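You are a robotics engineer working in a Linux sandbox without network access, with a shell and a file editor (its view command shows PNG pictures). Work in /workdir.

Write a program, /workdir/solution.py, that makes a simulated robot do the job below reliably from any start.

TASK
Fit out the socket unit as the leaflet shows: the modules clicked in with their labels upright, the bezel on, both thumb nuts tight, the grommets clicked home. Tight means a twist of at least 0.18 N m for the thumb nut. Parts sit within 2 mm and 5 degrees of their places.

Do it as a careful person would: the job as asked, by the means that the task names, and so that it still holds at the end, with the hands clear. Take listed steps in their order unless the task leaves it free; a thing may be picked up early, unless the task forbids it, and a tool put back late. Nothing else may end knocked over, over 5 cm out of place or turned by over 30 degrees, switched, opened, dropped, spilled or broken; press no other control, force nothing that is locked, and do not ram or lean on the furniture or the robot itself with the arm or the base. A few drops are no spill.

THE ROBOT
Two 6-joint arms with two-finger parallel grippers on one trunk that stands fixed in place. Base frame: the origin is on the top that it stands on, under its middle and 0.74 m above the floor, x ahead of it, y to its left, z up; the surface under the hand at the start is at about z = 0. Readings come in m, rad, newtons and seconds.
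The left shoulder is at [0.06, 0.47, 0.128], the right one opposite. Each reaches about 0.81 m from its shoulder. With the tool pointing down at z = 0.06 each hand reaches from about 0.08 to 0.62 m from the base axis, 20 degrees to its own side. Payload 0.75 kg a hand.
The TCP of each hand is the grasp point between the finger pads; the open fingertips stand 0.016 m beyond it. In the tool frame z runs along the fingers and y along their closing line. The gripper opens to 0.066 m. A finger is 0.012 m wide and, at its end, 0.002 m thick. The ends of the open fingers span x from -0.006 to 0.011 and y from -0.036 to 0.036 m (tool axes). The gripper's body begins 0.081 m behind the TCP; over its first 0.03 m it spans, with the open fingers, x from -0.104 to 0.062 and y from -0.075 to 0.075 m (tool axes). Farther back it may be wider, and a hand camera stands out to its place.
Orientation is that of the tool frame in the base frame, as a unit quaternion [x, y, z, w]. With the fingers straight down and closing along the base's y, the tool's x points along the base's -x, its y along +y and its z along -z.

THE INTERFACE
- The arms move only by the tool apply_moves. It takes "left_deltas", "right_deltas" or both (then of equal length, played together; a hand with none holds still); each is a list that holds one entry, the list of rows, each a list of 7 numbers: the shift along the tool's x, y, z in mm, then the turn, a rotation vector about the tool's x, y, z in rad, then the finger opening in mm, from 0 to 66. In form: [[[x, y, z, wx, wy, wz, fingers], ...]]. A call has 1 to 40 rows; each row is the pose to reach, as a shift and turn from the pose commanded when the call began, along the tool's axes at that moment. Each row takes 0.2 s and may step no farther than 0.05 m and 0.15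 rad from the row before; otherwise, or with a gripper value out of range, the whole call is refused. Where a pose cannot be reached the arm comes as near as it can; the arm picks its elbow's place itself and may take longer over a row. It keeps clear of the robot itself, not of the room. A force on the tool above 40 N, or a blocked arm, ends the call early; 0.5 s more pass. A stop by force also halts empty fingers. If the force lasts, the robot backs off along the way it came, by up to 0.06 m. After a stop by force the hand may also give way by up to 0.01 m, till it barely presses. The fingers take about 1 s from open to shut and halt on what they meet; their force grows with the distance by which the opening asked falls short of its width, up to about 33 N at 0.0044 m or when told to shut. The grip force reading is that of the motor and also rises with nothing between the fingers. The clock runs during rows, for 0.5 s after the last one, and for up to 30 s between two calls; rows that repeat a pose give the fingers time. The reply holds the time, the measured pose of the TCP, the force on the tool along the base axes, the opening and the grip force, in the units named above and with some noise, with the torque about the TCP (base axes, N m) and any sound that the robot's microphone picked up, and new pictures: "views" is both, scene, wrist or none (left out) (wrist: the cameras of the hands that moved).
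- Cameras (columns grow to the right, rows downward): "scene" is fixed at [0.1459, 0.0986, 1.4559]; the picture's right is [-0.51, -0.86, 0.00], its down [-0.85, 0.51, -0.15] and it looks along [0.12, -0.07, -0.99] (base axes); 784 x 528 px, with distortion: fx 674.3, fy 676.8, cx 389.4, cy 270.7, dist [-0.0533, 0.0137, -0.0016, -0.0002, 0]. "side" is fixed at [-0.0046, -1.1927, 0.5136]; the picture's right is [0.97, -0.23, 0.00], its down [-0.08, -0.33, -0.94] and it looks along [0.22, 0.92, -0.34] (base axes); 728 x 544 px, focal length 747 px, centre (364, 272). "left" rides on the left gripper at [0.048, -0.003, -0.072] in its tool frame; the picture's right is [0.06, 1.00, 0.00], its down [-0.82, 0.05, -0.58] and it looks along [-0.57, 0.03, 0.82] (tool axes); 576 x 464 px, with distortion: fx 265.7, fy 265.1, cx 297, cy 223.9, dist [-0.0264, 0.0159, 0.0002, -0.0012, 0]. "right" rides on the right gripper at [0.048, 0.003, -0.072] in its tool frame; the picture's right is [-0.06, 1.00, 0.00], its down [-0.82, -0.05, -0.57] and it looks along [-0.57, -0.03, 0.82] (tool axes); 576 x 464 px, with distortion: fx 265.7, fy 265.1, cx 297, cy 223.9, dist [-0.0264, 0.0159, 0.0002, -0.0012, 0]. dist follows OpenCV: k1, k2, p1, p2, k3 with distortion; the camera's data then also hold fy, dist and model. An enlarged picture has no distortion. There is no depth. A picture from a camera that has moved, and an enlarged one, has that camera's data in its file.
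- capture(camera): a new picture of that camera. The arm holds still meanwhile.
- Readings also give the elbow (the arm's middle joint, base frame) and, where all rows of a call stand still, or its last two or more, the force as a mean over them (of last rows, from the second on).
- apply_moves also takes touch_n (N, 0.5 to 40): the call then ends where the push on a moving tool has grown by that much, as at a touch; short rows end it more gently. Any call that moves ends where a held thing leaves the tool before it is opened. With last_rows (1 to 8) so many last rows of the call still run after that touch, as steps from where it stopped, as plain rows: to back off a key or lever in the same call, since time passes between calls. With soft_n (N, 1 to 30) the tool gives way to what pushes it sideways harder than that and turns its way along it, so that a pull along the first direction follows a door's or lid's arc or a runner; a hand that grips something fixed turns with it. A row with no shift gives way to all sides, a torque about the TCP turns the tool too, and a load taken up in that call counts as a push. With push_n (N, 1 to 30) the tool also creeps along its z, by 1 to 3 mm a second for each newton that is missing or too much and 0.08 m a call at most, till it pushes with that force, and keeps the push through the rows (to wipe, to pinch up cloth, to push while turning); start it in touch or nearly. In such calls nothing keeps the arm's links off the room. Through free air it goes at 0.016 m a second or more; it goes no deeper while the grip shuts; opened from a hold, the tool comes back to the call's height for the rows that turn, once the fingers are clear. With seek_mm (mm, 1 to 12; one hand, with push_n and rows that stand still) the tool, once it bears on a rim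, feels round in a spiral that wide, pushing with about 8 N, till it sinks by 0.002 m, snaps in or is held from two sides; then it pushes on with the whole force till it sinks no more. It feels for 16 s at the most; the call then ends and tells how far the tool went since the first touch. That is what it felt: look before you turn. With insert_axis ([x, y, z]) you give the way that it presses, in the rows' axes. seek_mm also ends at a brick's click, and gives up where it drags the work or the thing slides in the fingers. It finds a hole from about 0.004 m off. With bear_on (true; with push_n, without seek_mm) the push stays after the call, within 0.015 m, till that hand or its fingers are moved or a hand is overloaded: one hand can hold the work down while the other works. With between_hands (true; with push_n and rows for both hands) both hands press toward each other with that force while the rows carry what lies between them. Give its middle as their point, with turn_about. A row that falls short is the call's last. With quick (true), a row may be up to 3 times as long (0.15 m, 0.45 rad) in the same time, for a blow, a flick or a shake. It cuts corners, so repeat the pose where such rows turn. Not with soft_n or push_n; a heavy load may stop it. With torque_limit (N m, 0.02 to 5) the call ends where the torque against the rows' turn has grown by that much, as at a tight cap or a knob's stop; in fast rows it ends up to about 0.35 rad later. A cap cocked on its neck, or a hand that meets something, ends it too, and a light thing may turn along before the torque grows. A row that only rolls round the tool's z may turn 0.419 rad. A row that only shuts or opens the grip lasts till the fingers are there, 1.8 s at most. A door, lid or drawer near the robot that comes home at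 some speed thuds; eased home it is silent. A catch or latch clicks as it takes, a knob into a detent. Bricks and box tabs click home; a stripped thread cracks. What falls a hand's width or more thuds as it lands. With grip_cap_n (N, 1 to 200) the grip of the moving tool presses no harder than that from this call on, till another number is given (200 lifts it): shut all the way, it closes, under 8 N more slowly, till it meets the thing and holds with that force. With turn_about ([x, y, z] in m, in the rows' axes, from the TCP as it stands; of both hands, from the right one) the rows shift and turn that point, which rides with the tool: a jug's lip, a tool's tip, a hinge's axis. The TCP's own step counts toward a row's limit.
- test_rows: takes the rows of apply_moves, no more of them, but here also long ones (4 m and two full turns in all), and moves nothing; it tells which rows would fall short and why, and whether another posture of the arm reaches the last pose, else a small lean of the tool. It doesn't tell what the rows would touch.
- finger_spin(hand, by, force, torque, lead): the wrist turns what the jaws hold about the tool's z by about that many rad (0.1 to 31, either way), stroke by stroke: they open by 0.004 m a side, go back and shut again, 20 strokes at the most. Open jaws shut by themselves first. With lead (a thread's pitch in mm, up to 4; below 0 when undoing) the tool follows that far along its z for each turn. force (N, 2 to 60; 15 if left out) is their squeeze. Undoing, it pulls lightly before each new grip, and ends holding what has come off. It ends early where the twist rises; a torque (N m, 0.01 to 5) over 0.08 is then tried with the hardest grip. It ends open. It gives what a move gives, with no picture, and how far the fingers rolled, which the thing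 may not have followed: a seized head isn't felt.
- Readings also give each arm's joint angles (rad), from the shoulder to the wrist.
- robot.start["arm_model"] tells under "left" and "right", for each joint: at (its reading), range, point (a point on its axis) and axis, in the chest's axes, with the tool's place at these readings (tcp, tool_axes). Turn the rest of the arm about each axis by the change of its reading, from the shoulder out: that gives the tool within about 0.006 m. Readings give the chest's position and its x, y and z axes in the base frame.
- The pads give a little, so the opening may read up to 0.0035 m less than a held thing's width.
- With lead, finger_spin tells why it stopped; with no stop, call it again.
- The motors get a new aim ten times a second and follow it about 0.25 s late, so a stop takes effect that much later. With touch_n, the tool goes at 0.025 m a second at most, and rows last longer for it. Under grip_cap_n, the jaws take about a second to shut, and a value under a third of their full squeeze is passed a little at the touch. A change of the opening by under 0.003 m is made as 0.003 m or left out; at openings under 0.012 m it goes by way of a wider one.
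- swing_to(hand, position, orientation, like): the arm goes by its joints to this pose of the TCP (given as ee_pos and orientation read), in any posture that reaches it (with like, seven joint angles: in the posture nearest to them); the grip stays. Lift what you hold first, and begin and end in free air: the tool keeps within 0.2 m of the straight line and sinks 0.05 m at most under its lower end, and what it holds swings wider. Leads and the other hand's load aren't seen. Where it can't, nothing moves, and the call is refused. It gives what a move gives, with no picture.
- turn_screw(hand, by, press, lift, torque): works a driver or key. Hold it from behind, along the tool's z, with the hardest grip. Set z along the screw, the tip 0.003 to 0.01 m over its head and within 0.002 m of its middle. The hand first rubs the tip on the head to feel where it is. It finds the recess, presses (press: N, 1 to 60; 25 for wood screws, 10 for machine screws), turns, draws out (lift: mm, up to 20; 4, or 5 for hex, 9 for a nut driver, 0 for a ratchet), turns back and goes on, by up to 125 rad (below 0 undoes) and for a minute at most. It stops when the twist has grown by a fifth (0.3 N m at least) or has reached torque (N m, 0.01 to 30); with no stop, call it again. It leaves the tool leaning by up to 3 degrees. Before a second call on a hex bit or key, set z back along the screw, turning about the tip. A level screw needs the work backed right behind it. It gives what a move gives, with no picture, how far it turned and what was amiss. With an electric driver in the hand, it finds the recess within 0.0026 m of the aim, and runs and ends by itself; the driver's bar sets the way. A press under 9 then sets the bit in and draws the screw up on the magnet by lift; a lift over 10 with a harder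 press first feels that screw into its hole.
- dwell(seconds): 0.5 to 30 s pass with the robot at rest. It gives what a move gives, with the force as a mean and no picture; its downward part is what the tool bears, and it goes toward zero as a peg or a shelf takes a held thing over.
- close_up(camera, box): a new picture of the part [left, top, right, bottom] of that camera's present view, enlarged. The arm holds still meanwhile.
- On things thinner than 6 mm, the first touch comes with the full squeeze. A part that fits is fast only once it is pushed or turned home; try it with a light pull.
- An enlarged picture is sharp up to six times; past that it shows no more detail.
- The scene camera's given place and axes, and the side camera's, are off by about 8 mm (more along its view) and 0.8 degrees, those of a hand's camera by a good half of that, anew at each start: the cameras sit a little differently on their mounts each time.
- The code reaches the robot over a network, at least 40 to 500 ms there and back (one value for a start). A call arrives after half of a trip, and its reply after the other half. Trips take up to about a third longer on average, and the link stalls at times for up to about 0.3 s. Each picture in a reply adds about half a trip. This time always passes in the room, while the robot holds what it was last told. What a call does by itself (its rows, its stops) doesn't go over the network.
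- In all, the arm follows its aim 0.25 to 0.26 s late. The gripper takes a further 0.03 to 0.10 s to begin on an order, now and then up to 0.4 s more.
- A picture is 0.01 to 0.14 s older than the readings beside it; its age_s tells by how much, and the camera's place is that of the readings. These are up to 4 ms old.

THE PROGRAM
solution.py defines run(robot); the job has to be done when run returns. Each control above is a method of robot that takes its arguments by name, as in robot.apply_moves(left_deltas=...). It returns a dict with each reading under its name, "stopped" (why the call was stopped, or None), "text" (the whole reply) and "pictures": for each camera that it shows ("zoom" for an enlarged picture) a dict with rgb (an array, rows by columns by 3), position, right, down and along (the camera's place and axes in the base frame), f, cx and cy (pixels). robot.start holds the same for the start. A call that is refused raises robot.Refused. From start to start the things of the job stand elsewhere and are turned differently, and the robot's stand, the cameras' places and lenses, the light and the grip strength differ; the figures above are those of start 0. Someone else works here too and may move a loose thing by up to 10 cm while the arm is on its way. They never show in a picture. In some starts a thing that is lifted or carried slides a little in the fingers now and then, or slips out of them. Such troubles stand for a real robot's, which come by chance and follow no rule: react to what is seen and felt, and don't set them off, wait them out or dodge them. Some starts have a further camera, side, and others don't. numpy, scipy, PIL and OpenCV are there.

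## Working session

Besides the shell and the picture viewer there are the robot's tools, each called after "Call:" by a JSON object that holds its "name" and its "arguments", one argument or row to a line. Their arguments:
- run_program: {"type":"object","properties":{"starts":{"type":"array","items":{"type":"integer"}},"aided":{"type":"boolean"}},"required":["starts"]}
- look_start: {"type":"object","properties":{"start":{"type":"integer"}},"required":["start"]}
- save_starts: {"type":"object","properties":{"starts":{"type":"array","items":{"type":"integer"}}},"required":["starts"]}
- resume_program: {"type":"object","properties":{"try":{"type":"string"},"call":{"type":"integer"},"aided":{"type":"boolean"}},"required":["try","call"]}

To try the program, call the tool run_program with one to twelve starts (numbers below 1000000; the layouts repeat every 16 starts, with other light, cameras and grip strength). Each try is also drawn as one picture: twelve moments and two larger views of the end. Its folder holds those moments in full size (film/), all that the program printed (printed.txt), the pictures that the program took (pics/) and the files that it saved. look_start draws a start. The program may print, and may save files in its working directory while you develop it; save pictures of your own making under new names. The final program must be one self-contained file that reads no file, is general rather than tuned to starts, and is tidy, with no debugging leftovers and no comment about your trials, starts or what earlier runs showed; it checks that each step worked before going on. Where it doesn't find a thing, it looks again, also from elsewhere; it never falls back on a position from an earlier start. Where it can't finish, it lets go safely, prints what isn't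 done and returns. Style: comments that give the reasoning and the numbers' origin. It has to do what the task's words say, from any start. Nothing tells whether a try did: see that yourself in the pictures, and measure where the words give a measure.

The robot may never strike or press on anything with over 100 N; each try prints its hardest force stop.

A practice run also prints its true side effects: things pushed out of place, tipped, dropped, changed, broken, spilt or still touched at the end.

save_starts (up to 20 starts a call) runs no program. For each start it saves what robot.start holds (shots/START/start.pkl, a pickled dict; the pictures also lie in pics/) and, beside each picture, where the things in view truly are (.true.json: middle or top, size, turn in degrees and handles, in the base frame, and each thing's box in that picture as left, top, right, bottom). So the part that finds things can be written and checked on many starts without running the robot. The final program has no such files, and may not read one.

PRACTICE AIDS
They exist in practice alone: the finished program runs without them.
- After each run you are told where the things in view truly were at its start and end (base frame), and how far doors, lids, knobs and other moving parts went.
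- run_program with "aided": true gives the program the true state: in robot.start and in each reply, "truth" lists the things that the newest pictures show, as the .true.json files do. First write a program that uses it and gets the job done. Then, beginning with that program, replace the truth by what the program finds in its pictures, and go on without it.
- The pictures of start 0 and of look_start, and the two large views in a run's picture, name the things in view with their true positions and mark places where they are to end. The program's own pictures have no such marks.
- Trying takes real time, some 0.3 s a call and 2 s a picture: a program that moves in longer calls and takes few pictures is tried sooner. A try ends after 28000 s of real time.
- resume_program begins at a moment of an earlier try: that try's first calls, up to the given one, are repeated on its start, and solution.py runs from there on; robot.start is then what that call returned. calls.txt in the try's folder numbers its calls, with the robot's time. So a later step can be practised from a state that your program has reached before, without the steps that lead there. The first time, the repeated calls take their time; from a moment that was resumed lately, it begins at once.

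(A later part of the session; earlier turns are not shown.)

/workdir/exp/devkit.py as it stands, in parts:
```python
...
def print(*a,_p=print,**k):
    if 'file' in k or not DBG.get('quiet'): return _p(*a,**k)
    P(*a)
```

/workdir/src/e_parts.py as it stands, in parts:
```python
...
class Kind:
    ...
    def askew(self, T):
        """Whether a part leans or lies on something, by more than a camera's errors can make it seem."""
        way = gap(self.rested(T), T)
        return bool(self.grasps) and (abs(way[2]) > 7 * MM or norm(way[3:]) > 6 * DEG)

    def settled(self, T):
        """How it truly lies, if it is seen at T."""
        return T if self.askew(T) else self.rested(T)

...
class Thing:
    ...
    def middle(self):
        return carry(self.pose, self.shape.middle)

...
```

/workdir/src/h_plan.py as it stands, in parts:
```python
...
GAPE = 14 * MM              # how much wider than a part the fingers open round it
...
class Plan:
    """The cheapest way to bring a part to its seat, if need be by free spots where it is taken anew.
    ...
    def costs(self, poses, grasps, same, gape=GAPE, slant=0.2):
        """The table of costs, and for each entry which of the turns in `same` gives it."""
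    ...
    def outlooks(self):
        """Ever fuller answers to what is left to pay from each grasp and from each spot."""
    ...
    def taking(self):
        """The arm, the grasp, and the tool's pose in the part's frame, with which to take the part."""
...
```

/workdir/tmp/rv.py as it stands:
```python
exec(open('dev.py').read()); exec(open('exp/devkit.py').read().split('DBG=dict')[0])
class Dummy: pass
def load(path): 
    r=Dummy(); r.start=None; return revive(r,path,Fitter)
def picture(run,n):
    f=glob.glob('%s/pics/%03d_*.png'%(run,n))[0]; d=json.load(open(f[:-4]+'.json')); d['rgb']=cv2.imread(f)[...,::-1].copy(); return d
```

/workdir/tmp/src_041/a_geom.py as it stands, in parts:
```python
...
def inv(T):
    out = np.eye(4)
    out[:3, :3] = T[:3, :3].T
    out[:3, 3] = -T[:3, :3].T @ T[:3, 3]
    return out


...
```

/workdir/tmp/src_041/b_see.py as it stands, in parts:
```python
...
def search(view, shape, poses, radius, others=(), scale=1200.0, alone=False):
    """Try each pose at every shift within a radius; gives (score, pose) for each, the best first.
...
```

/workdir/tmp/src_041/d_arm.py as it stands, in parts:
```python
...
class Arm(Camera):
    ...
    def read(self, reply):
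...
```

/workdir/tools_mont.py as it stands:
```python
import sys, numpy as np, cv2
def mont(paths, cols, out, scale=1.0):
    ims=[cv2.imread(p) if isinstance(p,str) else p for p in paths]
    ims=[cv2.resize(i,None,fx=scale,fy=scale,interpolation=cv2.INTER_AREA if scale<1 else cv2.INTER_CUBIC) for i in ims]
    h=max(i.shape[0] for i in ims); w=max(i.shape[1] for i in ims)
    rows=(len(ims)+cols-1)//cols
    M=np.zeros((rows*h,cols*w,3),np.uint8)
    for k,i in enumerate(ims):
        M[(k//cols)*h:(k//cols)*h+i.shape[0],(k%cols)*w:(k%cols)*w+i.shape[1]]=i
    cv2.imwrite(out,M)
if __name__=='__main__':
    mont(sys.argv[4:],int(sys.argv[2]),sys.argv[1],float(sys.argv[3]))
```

Call:
{"name": "run_program", "arguments": {
  "starts": [16,17,18,19,20,21,22,23],
  "aided": true
}}

```text
start 16: the program ran to its end; ended at 2726 s after 1499 calls; force stops 1, the hardest at 42 N; side effects: none; picture: runs/041_start16/film.png
truly, at the start (base frame, m): socket unit housing middle [0.206, -0.048, 0.033], turned 140.0 degrees; bezel middle [0.458, 0.002, 0.019], turned -80.0 degrees; mains socket module middle [0.275, 0.257, 0.02], turned -133.0 degrees; mains socket module middle [0.38, 0.399, 0.02], turned -103.0 degrees; switch module middle [0.354, 0.246, 0.02], turned 59.0 degrees; charging module middle [0.387, -0.336, 0.011], turned -89.0 degrees; laptop module middle [0.476, -0.189, 0.011], turned 85.0 degrees; video module middle [0.458, 0.206, 0.011], turned -99.0 degrees; network module middle [0.241, -0.355, 0.011], turned 166.0 degrees; network module middle [0.248, -0.265, 0.011], turned -1.0 degrees; audio module middle [0.463, -0.319, 0.011], turned -67.0 degrees; thumb nut middle [0.127, -0.274, 0.007], turned 79.0 degrees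; cable grommet middle [0.527, 0.295, 0.014], turned -19.0 degrees; thumb nut middle [0.42, -0.388, 0.007], turned 173.0 degrees; cable grommet middle [0.294, 0.121, 0.014], turned 79.0 degrees; bezel rest middle [0.458, 0.002, 0.007], turned -80.0 degrees
truly, at the end (base frame, m): socket unit housing middle [0.206, -0.049, 0.033], turned 140.0 degrees; bezel middle [0.206, -0.048, 0.05], turned 140.0 degrees; mains socket module middle [0.226, -0.096, 0.035], turned 140.0 degrees; mains socket module middle [0.191, -0.067, 0.035], turned -40.0 degrees; switch module middle [0.156, -0.037, 0.035], turned 140.0 degrees; charging module middle [0.265, -0.067, 0.035], turned 140.0 degrees; laptop module middle [0.248, -0.053, 0.035], turned 140.0 degrees; video module middle [0.23, -0.038, 0.035], turned 140.0 degrees; network module middle [0.213, -0.023, 0.035], turned 140.0 degrees; network module middle [0.195, -0.008, 0.035], turned 140.0 degrees; audio module middle [0.177, 0.006, 0.035], turned 140.0 degrees; thumb nut middle [0.149, 0.039, 0.061], turned 57.0 degrees; cable grommet middle [0.266, -0.133, 0.049], turned -64.0 degrees; thumb nut middle [0.303, -0.089, 0.061], turned 85.0 degrees; cable grommet middle [0.113, -0.004, 0.049], turned -22.0 degrees
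-+60 -+53 D+72 D+132 D+97 D+123 D+99 D+87 D+74 D+70 D+145 D+131 D+162 D+93

start 17: the program ran to its end; ended at 1801 s after 1002 calls; force stops 0; side effects: none; picture: runs/041_start17/film.png
truly, at the start (base frame, m): socket unit housing middle [0.235, -0.08, 0.033], turned -88.0 degrees; bezel middle [0.46, -0.16, 0.019], turned -79.0 degrees; mains socket module middle [0.368, 0.058, 0.02], turned 4.0 degrees; mains socket module middle [0.226, 0.126, 0.02], turned 81.0 degrees; switch module middle [0.34, 0.282, 0.02], turned -88.0 degrees; charging module middle [0.365, -0.526, 0.011], turned -54.0 degrees; laptop module middle [0.213, -0.352, 0.011], turned -91.0 degrees; video module middle [0.431, 0.142, 0.011], turned -37.0 degrees; network module middle [0.285, -0.279, 0.011], turned 37.0 degrees; network module middle [0.469, -0.47, 0.011], turned 169.0 degrees; audio module middle [0.098, -0.239, 0.011], turned 37.0 degrees; thumb nut middle [0.421, -0.351, 0.007], turned -179.0 degrees; cable grommet middle [0.454, 0.052, 0.014], turned 45.0 degrees; thumb nut middle [0.404, -0.449, 0.007], turned 90.0 degrees; cable grommet middle [0.541, 0.091, 0.014], turned 140.0 degrees; trunking carton middle [0.67, -0.53, 0.055], turned -88.0 degrees
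truly, at the end (base frame, m): socket unit housing middle [0.235, -0.08, 0.033], turned -88.0 degrees; bezel middle [0.244, -0.084, 0.064], turned -90.0 degrees; mains socket module middle [0.259, -0.079, 0.035], turned -88.0 degrees; mains socket module middle [0.257, -0.033, 0.035], turned 92.0 degrees; switch module middle [0.26, -0.125, 0.035], turned -88.0 degrees; charging module middle [0.21, -0.023, 0.035], turned -89.0 degrees; laptop module middle [0.211, -0.046, 0.035], turned -88.0 degrees; video module middle [0.211, -0.069, 0.035], turned -88.0 degrees; network module middle [0.212, -0.092, 0.035], turned -88.0 degrees; network module middle [0.213, -0.115, 0.035], turned -88.0 degrees; audio module middle [0.213, -0.138, 0.035], turned -88.0 degrees; thumb nut middle [0.421, -0.351, 0.007], turned -179.0 degrees; cable grommet middle [0.454, 0.052, 0.014], turned 45.0 degrees; thumb nut middle [0.404, -0.449, 0.007], turned 90.0 degrees; cable grommet middle [0.541, 0.091, 0.014], turned 140.0 degrees
D+119 D+73 -+56 D+133 D+95 D+114 D+87 D+109 D+92 DFAIL24

start 18: the program ran to its end; ended at 4471 s after 2341 calls; force stops 1, the hardest at 41 N; side effects: none; picture: runs/041_start18/film.png
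truly, at the start (base frame, m): socket unit housing middle [0.164, 0.053, 0.033], turned 76.0 degrees; bezel middle [0.424, 0.091, 0.019], turned -93.0 degrees; mains socket module middle [0.47, 0.398, 0.02], turned -162.0 degrees; mains socket module middle [0.115, 0.269, 0.02], turned -70.0 degrees; switch module middle [0.343, 0.307, 0.02], turned -9.0 degrees; charging module middle [0.368, -0.133, 0.011], turned 59.0 degrees; laptop module middle [0.283, -0.128, 0.011], turned -156.0 degrees; video module middle [0.323, 0.383, 0.011], turned 155.0 degrees; network module middle [0.367, -0.232, 0.011], turned 144.0 degrees; network module middle [0.091, -0.287, 0.011], turned -86.0 degrees; audio module middle [0.089, -0.13, 0.011], turned 22.0 degrees; thumb nut middle [0.281, -0.266, 0.007], turned 41.0 degrees; cable grommet middle [0.494, 0.284, 0.014], turned -70.0 degrees; thumb nut middle [0.337, -0.336, 0.007], turned -133.0 degrees; cable grommet middle [0.273, 0.3, 0.014], turned -32.0 degrees; bezel rest middle [0.424, 0.091, 0.007], turned -93.0 degrees
truly, at the end (base frame, m): socket unit housing middle [0.164, 0.053, 0.033], turned 76.0 degrees; bezel middle [0.165, 0.054, 0.05], turned 76.0 degrees; mains socket module middle [0.141, 0.059, 0.035], turned 76.0 degrees; mains socket module middle [0.13, 0.014, 0.035], turned -104.0 degrees; switch module middle [0.152, 0.104, 0.035], turned 75.0 degrees; charging module middle [0.173, -0.008, 0.035], turned 76.0 degrees; laptop module middle [0.178, 0.014, 0.035], turned 76.0 degrees; video module middle [0.184, 0.036, 0.035], turned 76.0 degrees; network module middle [0.19, 0.059, 0.035], turned 76.0 degrees; network module middle [0.195, 0.081, 0.035], turned 76.0 degrees; audio module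 middle [0.201, 0.103, 0.035], turned 76.0 degrees; thumb nut middle [0.17, -0.051, 0.061], turned -6.0 degrees; cable grommet middle [0.163, 0.156, 0.049], turned -91.0 degrees; thumb nut middle [0.219, 0.143, 0.061], turned -156.0 degrees; cable grommet middle [0.114, -0.037, 0.049], turned -52.0 degrees
D+93 -+47 -+39 D+102 D+64 D+64 D+72 D+125 D+116 D+67 D+119 D+145 DFAIL1003 -+172

start 19: the program ran to its end; ended at 3107 s after 1639 calls; force stops 2, the hardest at 42 N; side effects: none; picture: runs/041_start19/film.png
truly, at the start (base frame, m): socket unit housing middle [0.176, -0.069, 0.033], turned -88.0 degrees; bezel middle [0.443, 0.035, 0.019], turned -82.0 degrees; mains socket module middle [0.377, 0.245, 0.02], turned 48.0 degrees; mains socket module middle [0.133, 0.144, 0.02], turned 52.0 degrees; switch module middle [0.204, 0.386, 0.02], turned -108.0 degrees; charging module middle [0.472, -0.408, 0.011], turned -67.0 degrees; laptop module middle [0.402, -0.168, 0.011], turned 78.0 degrees; video module middle [0.136, 0.256, 0.011], turned 6.0 degrees; network module middle [0.485, -0.242, 0.011], turned 99.0 degrees; network module middle [0.374, -0.31, 0.011], turned 103.0 degrees; audio module middle [0.273, -0.367, 0.011], turned -167.0 degrees; thumb nut middle [0.328, -0.148, 0.007], turned -82.0 degrees; cable grommet middle [0.295, 0.135, 0.014], turned 7.0 degrees; thumb nut middle [0.337, -0.222, 0.007], turned -56.0 degrees; cable grommet middle [0.511, 0.336, 0.014], turned -96.0 degrees; bezel rest middle [0.443, 0.035, 0.007], turned -82.0 degrees
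truly, at the end (base frame, m): socket unit housing middle [0.173, -0.071, 0.033], turned -87.0 degrees; bezel middle [0.396, -0.383, 0.005], turned 92.0 degrees; mains socket module middle [0.205, -0.12, 0.062], turned 92.0 degrees; mains socket module middle [0.194, -0.023, 0.035], turned -86.0 degrees; switch module middle [0.06, -0.129, 0.02], turned -40.0 degrees; charging module middle [0.146, -0.015, 0.035], turned -87.0 degrees; laptop module middle [0.148, -0.038, 0.035], turned -86.0 degrees; video module middle [0.149, -0.061, 0.035], turned -86.0 degrees; network module middle [0.151, -0.083, 0.052], turned -87.0 degrees; network module middle [0.152, -0.107, 0.035], turned -86.0 degrees; audio module middle [0.153, -0.129, 0.035], turned -87.0 degrees; thumb nut middle [0.328, -0.148, 0.007], turned -82.0 degrees; cable grommet middle [0.295, 0.135, 0.014], turned 7.0 degrees; thumb nut middle [0.337, -0.222, 0.007], turned -56.0 degrees; cable grommet middle [0.511, 0.336, 0.014], turned -96.0 degrees
D+101 DFAIL28 DFAIL158 -+89 D+152 D+235 DFAIL371 D+93 D+102 DFAIL193

start 20: the program ran to its end; ended at 3676 s after 1778 calls; force stops 2, the hardest at 64 N; side effects: none; picture: runs/041_start20/film.png
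truly, at the start (base frame, m): socket unit housing middle [0.128, 0.05, 0.033], turned -90.0 degrees; bezel middle [0.406, -0.023, 0.019], turned -83.0 degrees; mains socket module middle [0.056, 0.238, 0.02], turned 152.0 degrees; mains socket module middle [0.244, 0.345, 0.02], turned -175.0 degrees; switch module middle [0.474, 0.185, 0.02], turned 70.0 degrees; charging module middle [0.28, -0.159, 0.011], turned 87.0 degrees; laptop module middle [0.428, -0.401, 0.011], turned 109.0 degrees; video module middle [0.358, 0.208, 0.011], turned -2.0 degrees; network module middle [0.159, -0.325, 0.011], turned -152.0 degrees; network module middle [0.274, 0.049, 0.011], turned 90.0 degrees; audio module middle [0.318, -0.259, 0.011], turned -51.0 degrees; thumb nut middle [0.466, -0.264, 0.007], turned -158.0 degrees; cable grommet middle [0.443, 0.365, 0.014], turned -153.0 degrees; thumb nut middle [0.175, -0.131, 0.007], turned -161.0 degrees; cable grommet middle [0.366, 0.269, 0.014], turned -97.0 degrees; bezel rest middle [0.406, -0.023, 0.007], turned -83.0 degrees
truly, at the end (base frame, m): socket unit housing middle [0.237, 0.019, 0.033], turned -136.0 degrees; bezel middle [0.236, 0.019, 0.05], turned -137.0 degrees; mains socket module middle [0.065, 0.305, 0.02], turned -139.0 degrees; mains socket module middle [0.244, 0.345, 0.02], turned -175.0 degrees; switch module middle [0.089, -0.149, 0.02], turned 150.0 degrees; charging module middle [0.262, 0.075, 0.035], turned -136.0 degrees; laptop module middle [0.245, 0.06, 0.035], turned -136.0 degrees; video module middle [0.229, 0.044, 0.035], turned -136.0 degrees; network module middle [0.212, 0.028, 0.035], turned -136.0 degrees; network module middle [0.195, 0.012, 0.035], turned -136.0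 degrees; audio module middle [0.179, -0.004, 0.035], turned -137.0 degrees; thumb nut middle [0.123, -0.025, 0.061], turned 49.0 degrees; cable grommet middle [0.327, 0.068, 0.05], turned 151.0 degrees; thumb nut middle [0.288, 0.11, 0.061], turned -96.0 degrees; cable grommet middle [0.182, -0.069, 0.049], turned -142.0 degrees
DFAIL53 -FAIL0 DFAIL89 D+109 D+113 D+84 D+98 D+83 D+111 D+66 D+153 DFAIL328 DFAIL309 -+56

start 21: the program ran to its end; ended at 2607 s after 1352 calls; force stops 3, the hardest at 42 N; side effects: none; picture: runs/041_start21/film.png
truly, at the start (base frame, m): socket unit housing middle [0.171, -0.148, 0.033], turned 85.0 degrees; bezel middle [0.456, -0.051, 0.019], turned -89.0 degrees; mains socket module middle [0.462, 0.365, 0.02], turned 78.0 degrees; mains socket module middle [0.227, 0.238, 0.02], turned -173.0 degrees; switch module middle [0.207, 0.084, 0.02], turned -44.0 degrees; charging module middle [0.301, -0.266, 0.011], turned 26.0 degrees; laptop module middle [0.174, -0.351, 0.011], turned -137.0 degrees; video module middle [0.451, 0.183, 0.011], turned 171.0 degrees; network module middle [0.55, -0.228, 0.011], turned -53.0 degrees; network module middle [0.318, -0.156, 0.011], turned -144.0 degrees; audio module middle [0.309, -0.021, 0.011], turned 100.0 degrees; thumb nut middle [0.352, -0.42, 0.007], turned -24.0 degrees; cable grommet middle [0.316, 0.039, 0.014], turned 52.0 degrees; thumb nut middle [0.51, -0.307, 0.007], turned -19.0 degrees; cable grommet middle [0.294, 0.125, 0.014], turned -3.0 degrees; module carton middle [0.675, 0.38, 0.055], turned -93.0 degrees
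truly, at the end (base frame, m): socket unit housing middle [0.171, -0.15, 0.033], turned 85.0 degrees; bezel middle [0.171, -0.15, 0.05], turned 85.0 degrees; mains socket module middle [0.147, -0.148, 0.035], turned -95.0 degrees; mains socket module middle [0.143, -0.193, 0.035], turned 85.0 degrees; switch module middle [0.151, -0.102, 0.035], turned 85.0 degrees; charging module middle [0.189, -0.209, 0.035], turned 85.0 degrees; laptop module middle [0.191, -0.186, 0.035], turned 85.0 degrees; video module middle [0.193, -0.163, 0.035], turned 85.0 degrees; network module middle [0.195, -0.14, 0.035], turned 85.0 degrees; network module middle [0.197, -0.117, 0.035], turned 85.0 degrees; audio module middle [0.199, -0.094, 0.035], turned 85.0 degrees; thumb nut middle [0.21, -0.053, 0.061], turned 106.0 degrees; cable grommet middle [0.153, -0.048, 0.049], turned 22.0 degrees; thumb nut middle [0.193, -0.252, 0.061], turned -44.0 degrees; cable grommet middle [0.136, -0.247, 0.05], turned -7.0 degrees
D+80 -+64 D+66 D+86 D+107 D+95 D+114 D+101 D+93 D+69 D+121 D+117 DFAIL87 -+50

start 22: the program ran to its end; ended at 3368 s after 1595 calls; force stops 0; side effects: none; picture: runs/041_start22/film.png
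truly, at the start (base frame, m): socket unit housing middle [0.195, 0.004, 0.033], turned -109.0 degrees; bezel middle [0.428, 0.083, 0.019], turned -92.0 degrees; mains socket module middle [0.2, 0.31, 0.02], turned -124.0 degrees; mains socket module middle [0.291, 0.321, 0.02], turned -24.0 degrees; switch module middle [0.289, 0.209, 0.02], turned 120.0 degrees; charging module middle [0.149, -0.316, 0.011], turned -72.0 degrees; laptop module middle [0.177, -0.215, 0.011], turned -116.0 degrees; video module middle [0.048, 0.119, 0.011], turned 104.0 degrees; network module middle [0.369, -0.122, 0.011], turned 61.0 degrees; network module middle [0.31, -0.326, 0.011], turned -142.0 degrees; audio module middle [0.49, -0.099, 0.011], turned -84.0 degrees; thumb nut middle [0.251, -0.186, 0.007], turned 72.0 degrees; cable grommet middle [0.395, 0.261, 0.014], turned -150.0 degrees; thumb nut middle [0.375, -0.226, 0.007], turned 137.0 degrees; cable grommet middle [0.29, 0.459, 0.014], turned 29.0 degrees; bezel rest middle [0.428, 0.083, 0.007], turned -92.0 degrees
truly, at the end (base frame, m): socket unit housing middle [0.194, 0.004, 0.033], turned -109.0 degrees; bezel middle [0.195, 0.004, 0.05], turned -109.0 degrees; mains socket module middle [0.217, -0.004, 0.035], turned -109.0 degrees; mains socket module middle [0.232, 0.04, 0.035], turned 71.0 degrees; switch module middle [0.201, -0.047, 0.035], turned -109.0 degrees; charging module middle [0.191, 0.066, 0.035], turned -109.0 degrees; laptop module middle [0.184, 0.045, 0.035], turned -109.0 degrees; video module middle [0.176, 0.023, 0.035], turned -109.0 degrees; network module middle [0.168, 0.001, 0.035], turned -109.0 degrees; network module middle [0.161, -0.021, 0.035], turned -110.0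 degrees; audio module middle [0.153, -0.042, 0.035], turned -109.0 degrees; thumb nut middle [0.198, 0.109, 0.061], turned 37.0 degrees; cable grommet middle [0.186, -0.099, 0.049], turned 85.0 degrees; thumb nut middle [0.132, -0.08, 0.061], turned 168.0 degrees; cable grommet middle [0.252, 0.09, 0.049], turned -125.0 degrees
D+82 D+65 D+71 D+118 D+156 D+111 D+107 D+92 D+85 D+68 D+125 -+103 D+122 D+187

start 23: the program ran to its end; ended at 1769 s after 869 calls; force stops 0; side effects: none; picture: runs/041_start23/film.png
truly, at the start (base frame, m): socket unit housing middle [0.147, 0.015, 0.033], turned 97.0 degrees; bezel middle [0.421, 0.04, 0.019], turned -87.0 degrees; mains socket module middle [0.332, 0.367, 0.02], turned 9.0 degrees; mains socket module middle [0.374, 0.273, 0.02], turned -129.0 degrees; switch module middle [0.236, 0.227, 0.02], turned -135.0 degrees; charging module middle [0.177, -0.257, 0.011], turned 67.0 degrees; laptop module middle [0.279, -0.06, 0.011], turned 34.0 degrees; video module middle [0.41, 0.398, 0.011], turned 19.0 degrees; network module middle [0.242, -0.328, 0.011], turned 96.0 degrees; network module middle [0.319, -0.246, 0.011], turned 81.0 degrees; audio module middle [0.393, -0.344, 0.011], turned -175.0 degrees; thumb nut middle [0.074, -0.171, 0.007], turned 62.0 degrees; cable grommet middle [0.12, 0.238, 0.014], turned -99.0 degrees; thumb nut middle [0.344, -0.131, 0.007], turned -105.0 degrees; cable grommet middle [0.137, 0.3, 0.014], turned 142.0 degrees; bezel rest middle [0.421, 0.04, 0.007], turned -87.0 degrees
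truly, at the end (base frame, m): socket unit housing middle [0.147, 0.015, 0.033], turned 97.0 degrees; bezel middle [0.147, 0.016, 0.058], turned 97.0 degrees; mains socket module middle [0.118, 0.055, 0.056], turned -81.0 degrees; mains socket module middle [0.129, -0.034, 0.035], turned 97.0 degrees; switch module middle [0.236, 0.227, 0.02], turned -135.0 degrees; charging module middle [0.177, -0.039, 0.035], turned 97.0 degrees; laptop module middle [0.175, -0.016, 0.035], turned 97.0 degrees; video module middle [0.172, 0.007, 0.035], turned 97.0 degrees; network module middle [0.169, 0.029, 0.035], turned 97.0 degrees; network module middle [0.166, 0.052, 0.052], turned 97.0 degrees; audio module middle [0.393, -0.344, 0.011], turned -175.0 degrees; thumb nut middle [0.074, -0.171, 0.007], turned 62.0 degrees; cable grommet middle [0.12, 0.238, 0.014], turned -99.0 degrees; thumb nut middle [0.344, -0.131, 0.007], turned -105.0 degrees; cable grommet middle [0.137, 0.3, 0.014], turned 142.0 degrees
-+49 DFAIL79 -FAIL0 D+100 D+108 D+85 D+101 DFAIL161 -FAIL0 DFAIL77
```

```bash
cd /workdir && cat > tmp/seg.py <<'EOF'
import sys,re
run,pat=sys.argv[1],sys.argv[2]; L=open(run+'/out.txt',errors='ignore').read().split('\n'); seg=[]
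full=len(sys.argv)>3
for l in L:
    seg.append(l)
    if l.startswith('=='):
        if re.search(pat,l):
            last=None;n=0
            for s in seg:
                if not full and re.match(r'\s+(\d+ (inspect|sight|proud|lying|measure_housing)|lined|stroke|twists|face|lower|press|MISS)',s): continue
                s=re.sub(r'\s+',' ',s)[:170]
                if s==last: n+=1; continue
                if n: print('   (x%d)'%(n+1))
                print(s); last=s; n=0
        seg=[]
EOF
for s in 17 19 21; do echo "------ $s"; python tmp/seg.py runs/041_start$s False | head -110; done
```

```text
------ 17
 232 measure bezel 0.84 [ 0.85 0.29 -0.36 0.28 -0.41 0. ]
 grip 0.0204 0.021
bezel right 0 0 1 None
DROPPED bezel 2 3 [179.2 -64.51 89.01] call 994
Trying anew: dropped.
Trying anew: no way was found to take the bezel to its place.
   (x17)
== bezel False call 1002 t=1796 wall=1069 cpu=226
------ 19
 55 measure second mains module 0.79 [-0.52 -0.54 2.53 0.06 -0.3 0.25]
 grip 0.0444 0.0453
second mains module left 90 0 0 None
DROPPED second mains module 2 2 [201.44 -68.81 87.72] call 217
Trying anew: dropped.
Trying anew: no way was found to take the second mains module to its place.
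   (x17)
== second mains module False call 226 t=488 wall=414 cpu=102
 60 measure switch module 0.68 [-1.28 -1.59 0.51 0.53 -0.58 0.14]
 65 measure switch module 0.76 [-0.17 0.83 -0.29 -0.47 0.02 -0.15]
 grip 0.0444 0.0453
switch module left 90 0 0 [ 0.3 -0. 0.04]
 set down [ 1.21 0.19 0.38 -0.77 -3.33 0.36] [-0.8 4.2 8.8]
 68 measure switch module 0.74 [-0.16 -0.29 0.41 -0.18 0.04 0.12]
 grip 0.0439 0.0448
switch module right 0 0 1 None
DROPPED switch module 2 2 [ 206.26 -117.8 87.12] call 282
Trying anew: dropped.
 72 askew switch module 0.50 [ 597.64 -148.93 73.08]
 73 askew switch module 0.31 [ 288.64 -329.5 35.01]
 74 askew switch module 0.29 [ 293.61 -317.47 40.63]
 75 askew switch module 0.36 [ 286.3 -364.23 21.59]
 76 askew switch module 0.29 [ 273.51 -353.51 29.14]
 77 askew switch module 0.49 [160.1 -69.47 60.2 ]
 78 askew switch module 0.27 [ 274.19 -342.12 24.79]
 79 askew switch module 0.33 [ 273.86 -334.85 44.77]
 80 askew switch module 0.52 [ 272.19 -367.32 3.13]
The switch module wasn't found.
== switch module False call 384 t=889 wall=604 cpu=153
 177 measure blue network module 0.79 [-0.22 -1.79 1.03 -0.19 -0.05 -0.31]
 grip 0.0437 0.0448
DROPPED blue network module 2 4 [ 492.01 -252.6 39.58] call 877
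Trying anew: dropped.
 179 measure blue network module 0.75 [ 0.36 -2.11 1.49 -0.15 -0.03 -0.29]
 grip 0.0437 0.0448
blue network module right 0 -90 0 [ 0.36 -0.38 0.01]
 set down [-0.29 0.69 0.32 4.34 -1.94 2.09] [-3.1 0.2 16.7]
 182 measure blue network module 0.73 [-0.01 -0.58 0.23 0.3 -0.2 0. ]
 grip 0.0437 0.0448
blue network module right 0 -48 0 [ 0.3 -0.05 0.04]
 set down [ 0.66 0.61 0.85 7.19 5.57 -10.85] [ 3.9 -0.5 9.6]
 185 measure blue network module 0.75 [ 0.31 -0.03 1.05 -0.12 -0.13 -0.15]
 186 measure blue network module 0.73 [-0.2 -0.09 -0.03 -0. 0.05 -0.01]
 grip 0.0214 0.0223
blue network module right 90 0 0 None
Trying anew: the right arm fell short of its goal.
blue network module right 90 0 0 None
Trying anew: the right arm fell short of its goal.
blue network module right 90 0 0 None
Trying anew: the right arm fell short of its goal.
blue network module right 90 0 0 [ 0.3 -0.05 0.04]
 set down [ 3.25 -0.06 1.32 11.39 -2.85 -8.85] [2.7 2. 7.4]
 195 measure blue network module 0.77 [-0.66 0.14 0.56 0.02 -0.23 0.12]
 grip 0.0437 0.0448
blue network module right 0 0 1 None
Trying anew: the right arm fell short of its goal.
blue network module right 0 0 1 None
Trying anew: the right arm fell short of its goal.
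blue network module right 0 0 1 None
Trying anew: the right arm fell short of its goal.
blue network module right 0 0 1 [ 0.3 -0.05 0.04]
 set down [ 1.07 1.79 1.06 6.71 -1.2 -1.12] [-0.6 -2.3 10.7]
 204 measure blue network module 0.71 [ 0.48 0.26 1.26 0.02 0.02 -0.08]
 grip 0.0214 0.0223
blue network module right 90 0 1 None
Trying anew: the right arm fell short of its goal.
blue network module right 90 0 1 None
Trying anew: the right arm fell short of its goal.
blue network module right 90 0 1 None
 seek [ 4.48 -0.8 25.49] [2.8 1.3 1.5] 
 in 25.8806
 proud [ 0.43 -2.18 0.49 5.24 0.49 5.86]
Trying anew: the right arm was stopped: stopped in row 3 (right hand): the held thing left the tool; the commanded pose is now the measured one.
 proud [0.52 4.78 0.54 6.45 0.46 6.5 ]
Trying anew: the right arm was stopped: stopped in row 4 (right hand): the held thing left the tool; the commanded pose is now the measured one.
 proud [0.47 2.26 0.49 5.5 0.39 7. ]
Trying anew: the right arm was stopped: stopped in row 3 (right hand): the held thing left the tool; the commanded pose is now the measured one.
 proud [ 0.49 3.37 0.48 6.21 0.31 11.33]
Trying anew: the right arm was stopped: stopped in row 4 (right hand): the held thing left the tool; the commanded pose is now the measured one.
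== blue network module False call 1233 t=2475 wall=1390 cpu=294
 278 measure bezel 0.85 [-0.26 0.14 4.47 0.09 -0.5 0.15]
 grip 0.0204 0.021
bezel left 0 0 0 None
DROPPED bezel 8 11 [202.29 -36.27 99.43] call 1448
Trying anew: dropped.
 280 measure bezel 0.82 [ 0.83 0.77 -3.98 -0.03 -1.21 -0.19]
 grip 0.0204 0.021
bezel right 0 0 1 None
Trying anew: the housing isn't where it was.
bezel right 0 0 1 [ 0.4 -0.4 0.02]
 set down [-0.6 0.01 -3.18 -0.64 8.6 3.86] [-5.4 -4.2 -0.5]
 297 measure bezel 0.79 [ 1.32 2.29 -10.36 0.98 -0.57 -0.31]
 grip 0.0204 0.021
bezel right 0 0 1 None
 in 32.8696
Trying anew: the bezel has caught on its way in.
Trying anew: the right arm has no clear way.
   (x14)
== bezel False call 1624 t=3070 wall=1702 cpu=342
------ 21
 273 measure first grommet 0.80 [-0.63 -0.28 -2.15 0.05 0.13 -0.42]
 grip 0.0328 0.0339
first grommet right 0 -22 0 None
DROPPED first grommet 1 3 [ 131.81 -251.89 104.61] call 1229
Trying anew: dropped.
 277 askew first grommet 0.59 [ 132.36 -253.91 65.85]
 278 askew first grommet 0.54 [-6.27 40.63 54.45]
 279 askew first grommet 0.40 [ 141.12 -128.37 82.41]
 280 askew first grommet 0.42 [ 169.15 -172.93 82.72]
 281 askew first grommet 0.47 [ -23.29 -447.13 54.24]
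 282 askew first grommet 0.48 [ 82.39 -384.37 -4.25]
 283 askew first grommet 0.54 [ -23.07 -442.49 31.1 ]
 284 askew first grommet 0.49 [ 26.22 -362.34 60.44]
 285 askew first grommet 0.46 [ -9.37 -376.95 64.73]
 286 askew first grommet 0.44 [ 148.78 -236.33 69.57]
 287 askew first grommet 0.54 [ -19.98 -386.36 33.94]
 288 askew first grommet 0.54 [ 121.41 -360.4 27.82]
 289 askew first grommet 0.55 [ 6.48 -411.27 43.01]
 290 askew first grommet 0.63 [ 100.46 -349.86 30.07]
 291 askew first grommet 0.53 [ 133.8 -248.18 68.09]
 292 askew first grommet 0.34 [141.12 -42.09 103.33]
 293 askew first grommet 0.48 [138.23 -73.91 93.13]
 294 askew first grommet 0.62 [ 113.8 -385.73 21.55]
Trying anew: no way was found to take the first grommet to its place.
   (x17)
== first grommet False call 1298 t=2468 wall=1389 cpu=249
```

```bash
cd /workdir && for s in 18 20 23; do echo "------ $s"; python tmp/seg.py runs/041_start$s False | grep -v " askew .* 0\.[0-4]" | cut -c1-130 | head -75; done
```

```text
------ 18
 270 measure first grommet 0.81 [ 2.17 -0.5 0.7 -0.02 -0.09 -8.03]
 grip 0.0323 0.0339
first grommet left 0 0 0 None
DROPPED first grommet 2 2 [112.27 -37.4 83.39] call 1169
Trying anew: dropped.
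 276 measure first grommet 0.71 [13.45 18.47 2.01 -0.07 -0.19 -8. ]
 grip 0.0328 0.0339
first grommet left 0 0 1 None
 seek [ 0.73 0.91 24.25] [-0.6 -2.1 5.9] stops so far: 1, the hardest at 41 N
Trying anew: the first grommet met the rim of its place.
first grommet left 0 0 1 None
 seek [-1.37 -3.45 21.88] [ 1.3 -1.1 5.2] stops so far: 1, the hardest at 41 N
Trying anew: the first grommet met the rim of its place.
first grommet left 0 0 1 None
 seek [-1.92 -2.07 28.61] [-0.2 3.9 1.5] stops so far: 1, the hardest at 41 N
Trying anew: the first grommet met the rim of its place.
 306 askew first grommet 0.75 [109.35 -38.5 75.12]
 307 undisturbed second grommet 0.16 [-3.18 -5.04 0. 0.05 -0.07 -0. ]
 308 undisturbed second grommet 0.06 [-4.45 -5.42 0. 0.06 -0.07 4.98]
Trying anew: something has been moved.
 310 measure first grommet 0.83 [ 0.18 -0.19 1.22 0.13 -0.13 1.51]
 grip 0.032 0.0339
first grommet left 0 0 0 None
 seek [ 1.99 0.14 26.88] [ 1.5 -3.7 6.6] stops so far: 1, the hardest at 41 N
Trying anew: the first grommet met the rim of its place.
first grommet left 0 0 0 None
 seek [-0.49 -2.99 24.5 ] [-0.7 -5.8 6.2] stops so far: 1, the hardest at 41 N
Trying anew: the first grommet met the rim of its place.
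first grommet left 0 0 0 None
 seek [ 0.77 -2.17 25.42] [-0.8 5. 2.4] stops so far: 1, the hardest at 41 N
Trying anew: the first grommet met the rim of its place.
 345 askew first grommet 0.72 [115.94 -40.17 76.19]
 346 measure first grommet 0.74 [-4.54 2.88 2. -6.13 -4.72 -1.64]
 grip 0.032 0.0339
first grommet left 0 0 1 None
 seek [ 1.09 -2.64 27.12] [0.4 4.4 2.1] stops so far: 1, the hardest at 41 N
Trying anew: the first grommet met the rim of its place.
first grommet left 0 0 1 None
 seek [-0.12 -5.1 27.86] [-1.7 4.1 3.9] stops so far: 1, the hardest at 41 N
Trying anew: the first grommet met the rim of its place.
first grommet left 0 0 1 None
 seek [ 1.56 -1.78 28.55] [ 0.5 -1.8 5.4] stops so far: 1, the hardest at 41 N
Trying anew: the first grommet met the rim of its place.
first grommet left 0 0 1 None
 seek [-0.22 -6.04 24.14] [-0.8 -1.8 5.4] stops so far: 1, the hardest at 41 N
Trying anew: the first grommet met the rim of its place.
first grommet left 0 0 1 None
 seek [ 2.79 -3.44 22.96] [-0.5 6. 1. ] stops so far: 1, the hardest at 41 N
Trying anew: the first grommet met the rim of its place.
first grommet left 0 0 1 None
 seek [-0.77 -4.32 23.45] [-0.1 -3.3 5.9] stops so far: 1, the hardest at 41 N
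Trying anew: the first grommet met the rim of its place.
first grommet left 0 0 1 None
 seek [ 0.07 -2.52 27.1 ] [-1.6 0.3 3.1] stops so far: 1, the hardest at 41 N
Trying anew: the first grommet met the rim of its place.
 427 askew first grommet 0.73 [115.31 -39.07 73.43]
 428 measure first grommet 0.77 [-0.84 -3.5 1.81 0.56 0.47 0.06]
 grip 0.0322 0.0339
first grommet right 0 0 0 None
 seek [-0.94 2.49 24.32] [1.2 0.6 7.8] stops so far: 1, the hardest at 41 N
Trying anew: the first grommet met the rim of its place.
first grommet right 0 0 0 None
 seek [-11.15 6.21 22.47] [-0.9 2.7 6.6] stops so far: 1, the hardest at 41 N
Trying anew: the first grommet met the rim of its place.
 455 askew first grommet 0.71 [103.97 -32.52 72.73]
 456 measure first grommet 0.74 [-0.92 -1.9 3.04 -0.35 -0.37 10.48]
 grip 0.0327 0.0339
first grommet right 0 0 1 None
 seek [-2.96 3.7 24.47] [-1. -2.3 2.9] stops so far: 1, the hardest at 41 N
Trying anew: the first grommet met the rim of its place.
== first grommet False call 2156 t=4099 wall=2844 cpu=275
------ 20
 24 measure first mains module 0.81 [ 0.58 -0.03 0.06 0.02 -0.16 0.07]
 grip 0.0439 0.0448
first mains module left 0 0 0 None
DROPPED first mains module 13 16 [ 90.97 182.5 133.38] call 118
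Trying anew: dropped.
 27 askew first mains module 0.54 [441.64 57.74 47.03]
 30 askew first mains module 0.61 [183.71 45.25 84.93]
 33 askew first mains module 0.64 [184.13 45.23 84.53]
Trying anew: no way was found to take the first mains module to its place.
   (x17)
== first mains module False call 155 t=392 wall=389 cpu=109
Trying anew: no way was found to take the second mains module to its place.
   (x18)
== second mains module False call 158 t=427 wall=429 cpu=128
 34 measure switch module 0.80 [ 0.98 0.13 -0.72 0.06 -0.05 -0.05]
 grip 0.0444 0.0453
switch module left 90 22 1 [ 0.1 -0.15 0.04]
DROPPED switch module 15 15 [ 96.74 -151.14 87.26] call 172
Trying anew: dropped.
 38 measure switch module 0.75 [ 2.01 0.39 -0.61 -0.31 -0.17 -0.17]
 grip 0.0439 0.0448
switch module right 0 -32 0 [ 0.1 -0.15 0.04]
 set down [ 0.94 0.84 -0.57 -0.34 -5.62 3.61] [-0.7 -0.4 9.5]
 41 measure switch module 0.61 [-2.03 0.53 -0.52 -0.13 -0.52 -0.1 ]
 46 askew switch module 0.60 [-2.03 0.53 -0.53 -0.12 -0.52 -0.1 ]
 grip 0.0439 0.0448
switch module right 0 32 1 [ 0.1 -0.15 0.04]
 set down [ 0.14 0.38 -0.82 3.13 -3.83 -0.6 ] [-2.4 2.6 8.5]
 49 measure switch module 0.70 [-0.1 0.09 -1.27 0.08 -0.02 -0.06]
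 grip 0.0439 0.0448
switch module right 0 32 1 None
Trying anew: the right arm has no clear way.
switch module right 0 32 1 None
Trying anew: the right arm has no clear way.
switch module right 0 32 1 None
Trying anew: the right arm has no clear way.
switch module right 0 32 1 None
Trying anew: the right arm has no clear way.
switch module right 0 32 1 None
Trying anew: the right arm has no clear way.
switch module right 0 32 1 None
Trying anew: the right arm has no clear way.
switch module right 0 32 1 None
Trying anew: the right arm has no clear way.
switch module right 0 32 1 None
Trying anew: the right arm has no clear way.
switch module right 0 32 1 None
Trying anew: the right arm has no clear way.
switch module right 0 32 1 None
Trying anew: the right arm has no clear way.
switch module right 0 32 1 None
Trying anew: the right arm has no clear way.
switch module right 0 32 1 None
Trying anew: the right arm has no clear way.
switch module right 0 32 1 None
Trying anew: the right arm has no clear way.
switch module right 0 32 1 None
Trying anew: the right arm has no clear way.
switch module right 0 32 1 None
Trying anew: the right arm has no clear way.
== switch module False call 247 t=600 wall=502 cpu=142
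 255 measure second thumb nut 0.78 [3.3 1.15 0.96 0.05 0.09 8. ]
 256 measure second thumb nut 0.76 [-0.12 0.24 0.71 -0.01 0. 3.98]
 grip 0.0266 0.028
second thumb nut right 0 0 0 None
DROPPED second thumb nut 2 2 [106.75 -51.65 81.46] call 1099
Trying anew: dropped.
 265 askew second thumb nut 0.57 [ 92.76 -71.29 66.82]
 271 askew second thumb nut 0.68 [104.65 145.83 68.74]
 272 measure second thumb nut 0.59 [ 1.48 5.11 -1.12 -2.37 -3. -3.95]
 273 askew second thumb nut 0.54 [ 1.08 5.79 16.66 -105.52 -135.21 2.08]
 grip 0.0253 0.028
second thumb nut left 0 0 0 [0.3 0.1 0.01]
Trying anew: the left arm was stopped: stopped in row 1 (left hand): the held thing left the tool; the commanded pose is now the m
 276 askew second thumb nut 0.69 [201.25 136.17 60.28]
------ 23
 39 measure second mains module 0.80 [ 0.82 -0.02 -0.94 -0.15 -0.09 -0.08]
 grip 0.0439 0.0448
second mains module left 0 0 1 None
DROPPED second mains module 17 17 [123.02 13.05 111.51] call 168
Trying anew: dropped.
 41 askew second mains module 0.58 [127.59 -27.42 65.81]
 43 askew second mains module 0.56 [127.21 -27.14 66.43]
 45 askew second mains module 0.54 [117.32 37.49 92.41]
 46 askew second mains module 0.57 [ 507.72 -118.32 51.07]
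 47 askew second mains module 0.62 [147.33 -24.03 76.48]
 48 measure second mains module 0.41 [-21.36 0.55 0.2 -40.88 -15.89 -6.65]
 49 askew second mains module 0.60 [-26.29 -4.41 -14.28 172.5 23.98 -5.97]
Trying anew: the second mains module isn't where it was.
 50 askew second mains module 0.61 [140.89 -31.42 57.94]
 51 askew second mains module 0.62 [509.64 42.72 63.84]
 52 askew second mains module 0.60 [495.4 51.5 76.05]
 53 askew second mains module 0.51 [346.07 101.27 80.73]
 55 askew second mains module 0.62 [144.3 -1.46 104.64]
 56 askew second mains module 0.73 [118.42 57.59 63.61]
Trying anew: no way was found to take the second mains module to its place.
   (x16)
== second mains module False call 231 t=551 wall=475 cpu=132
Trying anew: no way was found to take the switch module to its place.
   (x18)
== switch module False call 233 t=576 wall=494 cpu=143
 144 measure yellow network module 0.83 [ 0.21 0.02 0.19 0.06 -0.07 0.14]
 grip 0.0437 0.0448
yellow network module right 0 -48 0 [0.25 0.1 0.04]
DROPPED yellow network module 4 17 [ 331.18 -233.64 74.1 ] call 642
Trying anew: dropped.
 147 measure yellow network module 0.77 [ 0.29 0.2 0.37 0.17 -0.19 0.09]
 grip 0.0437 0.0448
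yellow network module right 0 -48 1 [ 0.25 -0.15 0.04]
 set down [ 0.33 0.57 -0.48 0.05 4.61 1.1 ] [ 3. 1.3 10.2]
 150 measure yellow network module 0.68 [-0.21 -0.21 -0.86 0.27 0.07 -0.29]
 152 measure yellow network module 0.81 [ 0.1 0.05 1.13 -0.26 -0.12 0.23]
 grip 0.0214 0.0223
yellow network module right 90 -22 0 [0.25 0.1 0.04]
 set down [ 0.15 -0.1 -1.04 2.3 -0.76 -4.78] [-0.1 -0.2 4.6]
 155 measure yellow network module 0.82 [ 0.51 -1.75 0.2 0.02 0.01 -0.56]
 grip 0.0214 0.0223
yellow network module left 90 -32 1 None
 seek [-5.73 -0.71 23.79] [ 1.7 -2.9 -1. ] 
 in 32.5043
Trying anew: the yellow network module has caught on its way in.
yellow network module left 90 -32 1 None
 seek [ 2.21 2.57 28.03] [ 2.5 -1.8 -0.1] 
Trying anew: the yellow network module met the rim of its place.
yellow network module left 90 -32 1 None
 seek [ 7.3 2.19 24.21] [-3.1 3.4 -1.6] 
 in 23.9673
Trying anew: the yellow network module is out of reach.
   (x12)
== yellow network module False call 788 t=1591 wall=963 cpu=198
Trying anew: no way was found to take the audio module to its place.
   (x18)
== audio module False call 790 t=1600 wall=1002 cpu=225
 177 measure bezel 0.83 [ 0.32 -0.49 1.3 0.08 -0.67 -0.13]
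 grip 0.0205 0.021
Trying anew: the left arm was stopped: stopped in row 4 (left hand): the held thing left the tool; the commanded pose is now the m
 178 measure bezel 0.84 [ 0.29 -0.66 0.97 0.16 -0.65 -0.17]
 grip 0.0205 0.021
bezel left 0 0 1 None
DROPPED bezel 18 19 [206.41 26.33 114.31] call 826
Trying anew: dropped.
 180 measure bezel 0.84 [-0.4 -0.33 -1.89 0.28 -3.13 -0.04]
 grip 0.0205 0.021
bezel right 0 0 0 None
 in 12.9086
Trying anew: the bezel is out of reach.
   (x15)
== bezel False call 867 t=1758 wall=1074 cpu=239
```

```bash
cd /workdir && cat > tmp/p4.py <<'EOF'
exec(open('tmp/rv.py').read())
P=lambda *a:None
b=load(sys.argv[1]); p=b.parts[int(sys.argv[2])]
for a in b.arms: a.allows=lambda *k:True
print('pose in housing\n',inv(b.housing.pose)@p.pose*[1,1,1,1000],p.middle()*1000,p.kind.askew(p.pose),p.read)
pl=Plan(b,p); pose=pl.out@p.kind.settled(p.pose)
c=pl.costs([pose],p.kind.grasps,p.kind.same,GAPE,.6)[0][0]; print('take finite',np.isfinite(c).sum(axis=1),c.min(axis=1))
for held,spots,lying in pl.outlooks(): print('held finite',np.isfinite(held).sum(axis=1),len(spots),(c+held).min())
try: print(pl.taking()[1].lean)
except Mishap as m: print(m)
EOF
timeout 200 python tmp/p4.py runs/041_start23/state1.pkl 1; timeout 200 python tmp/p4.py runs/041_start19/state1.pkl 1;  timeout 200 python tmp/p4.py runs/041_start17/state9.pkl 9; python tools_mont.py tmp/m.png 5 1 runs/041_start23/dbg04[1-9].jpg runs/041_start23/dbg05[0-6].jpg runs/041_start19/dbg05[89].jpg runs/041_start19/dbg077.jpg runs/041_start21/dbg277.jpg
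```

```text
pose in housing
 [[  -0.53    0.43    0.73   59.26]
 [   0.5    -0.53    0.68   35.51]
 [   0.69    0.73    0.06   18.09]
 [   0.      0.      0.   1000.  ]] [118.42  57.59  63.61] True False
take finite [0 0] [inf inf]
held finite [26 28] 0 inf
held finite [44 44] 216 inf
held finite [80 80] 864 inf
no way was found to take the second mains module to its place
pose in housing
 [[  -0.95   -0.3    -0.01   24.07]
 [   0.3    -0.95    0.     57.86]
 [  -0.01    0.      1.     -6.81]
 [   0.      0.      0.   1000.  ]] [238.61 -91.09  19.5 ] False False
take finite [0 0] [inf inf]
held finite [28 28] 0 inf
held finite [44 44] 348 inf
held finite [80 80] 1392 inf
no way was found to take the second mains module to its place
pose in housing
 [[   1.      0.05   -0.06   -2.55]
 [  -0.05    1.      0.03   18.14]
 [   0.06   -0.03    1.    -18.94]
 [   0.      0.      0.   1000.  ]] [254.59 -79.69  21.17] False False
take finite [0 0] [inf inf]
held finite [72 84] 0 inf
held finite [84 84] 144 inf
held finite [84 84] 144 inf
no way was found to take the bezel to its place
```

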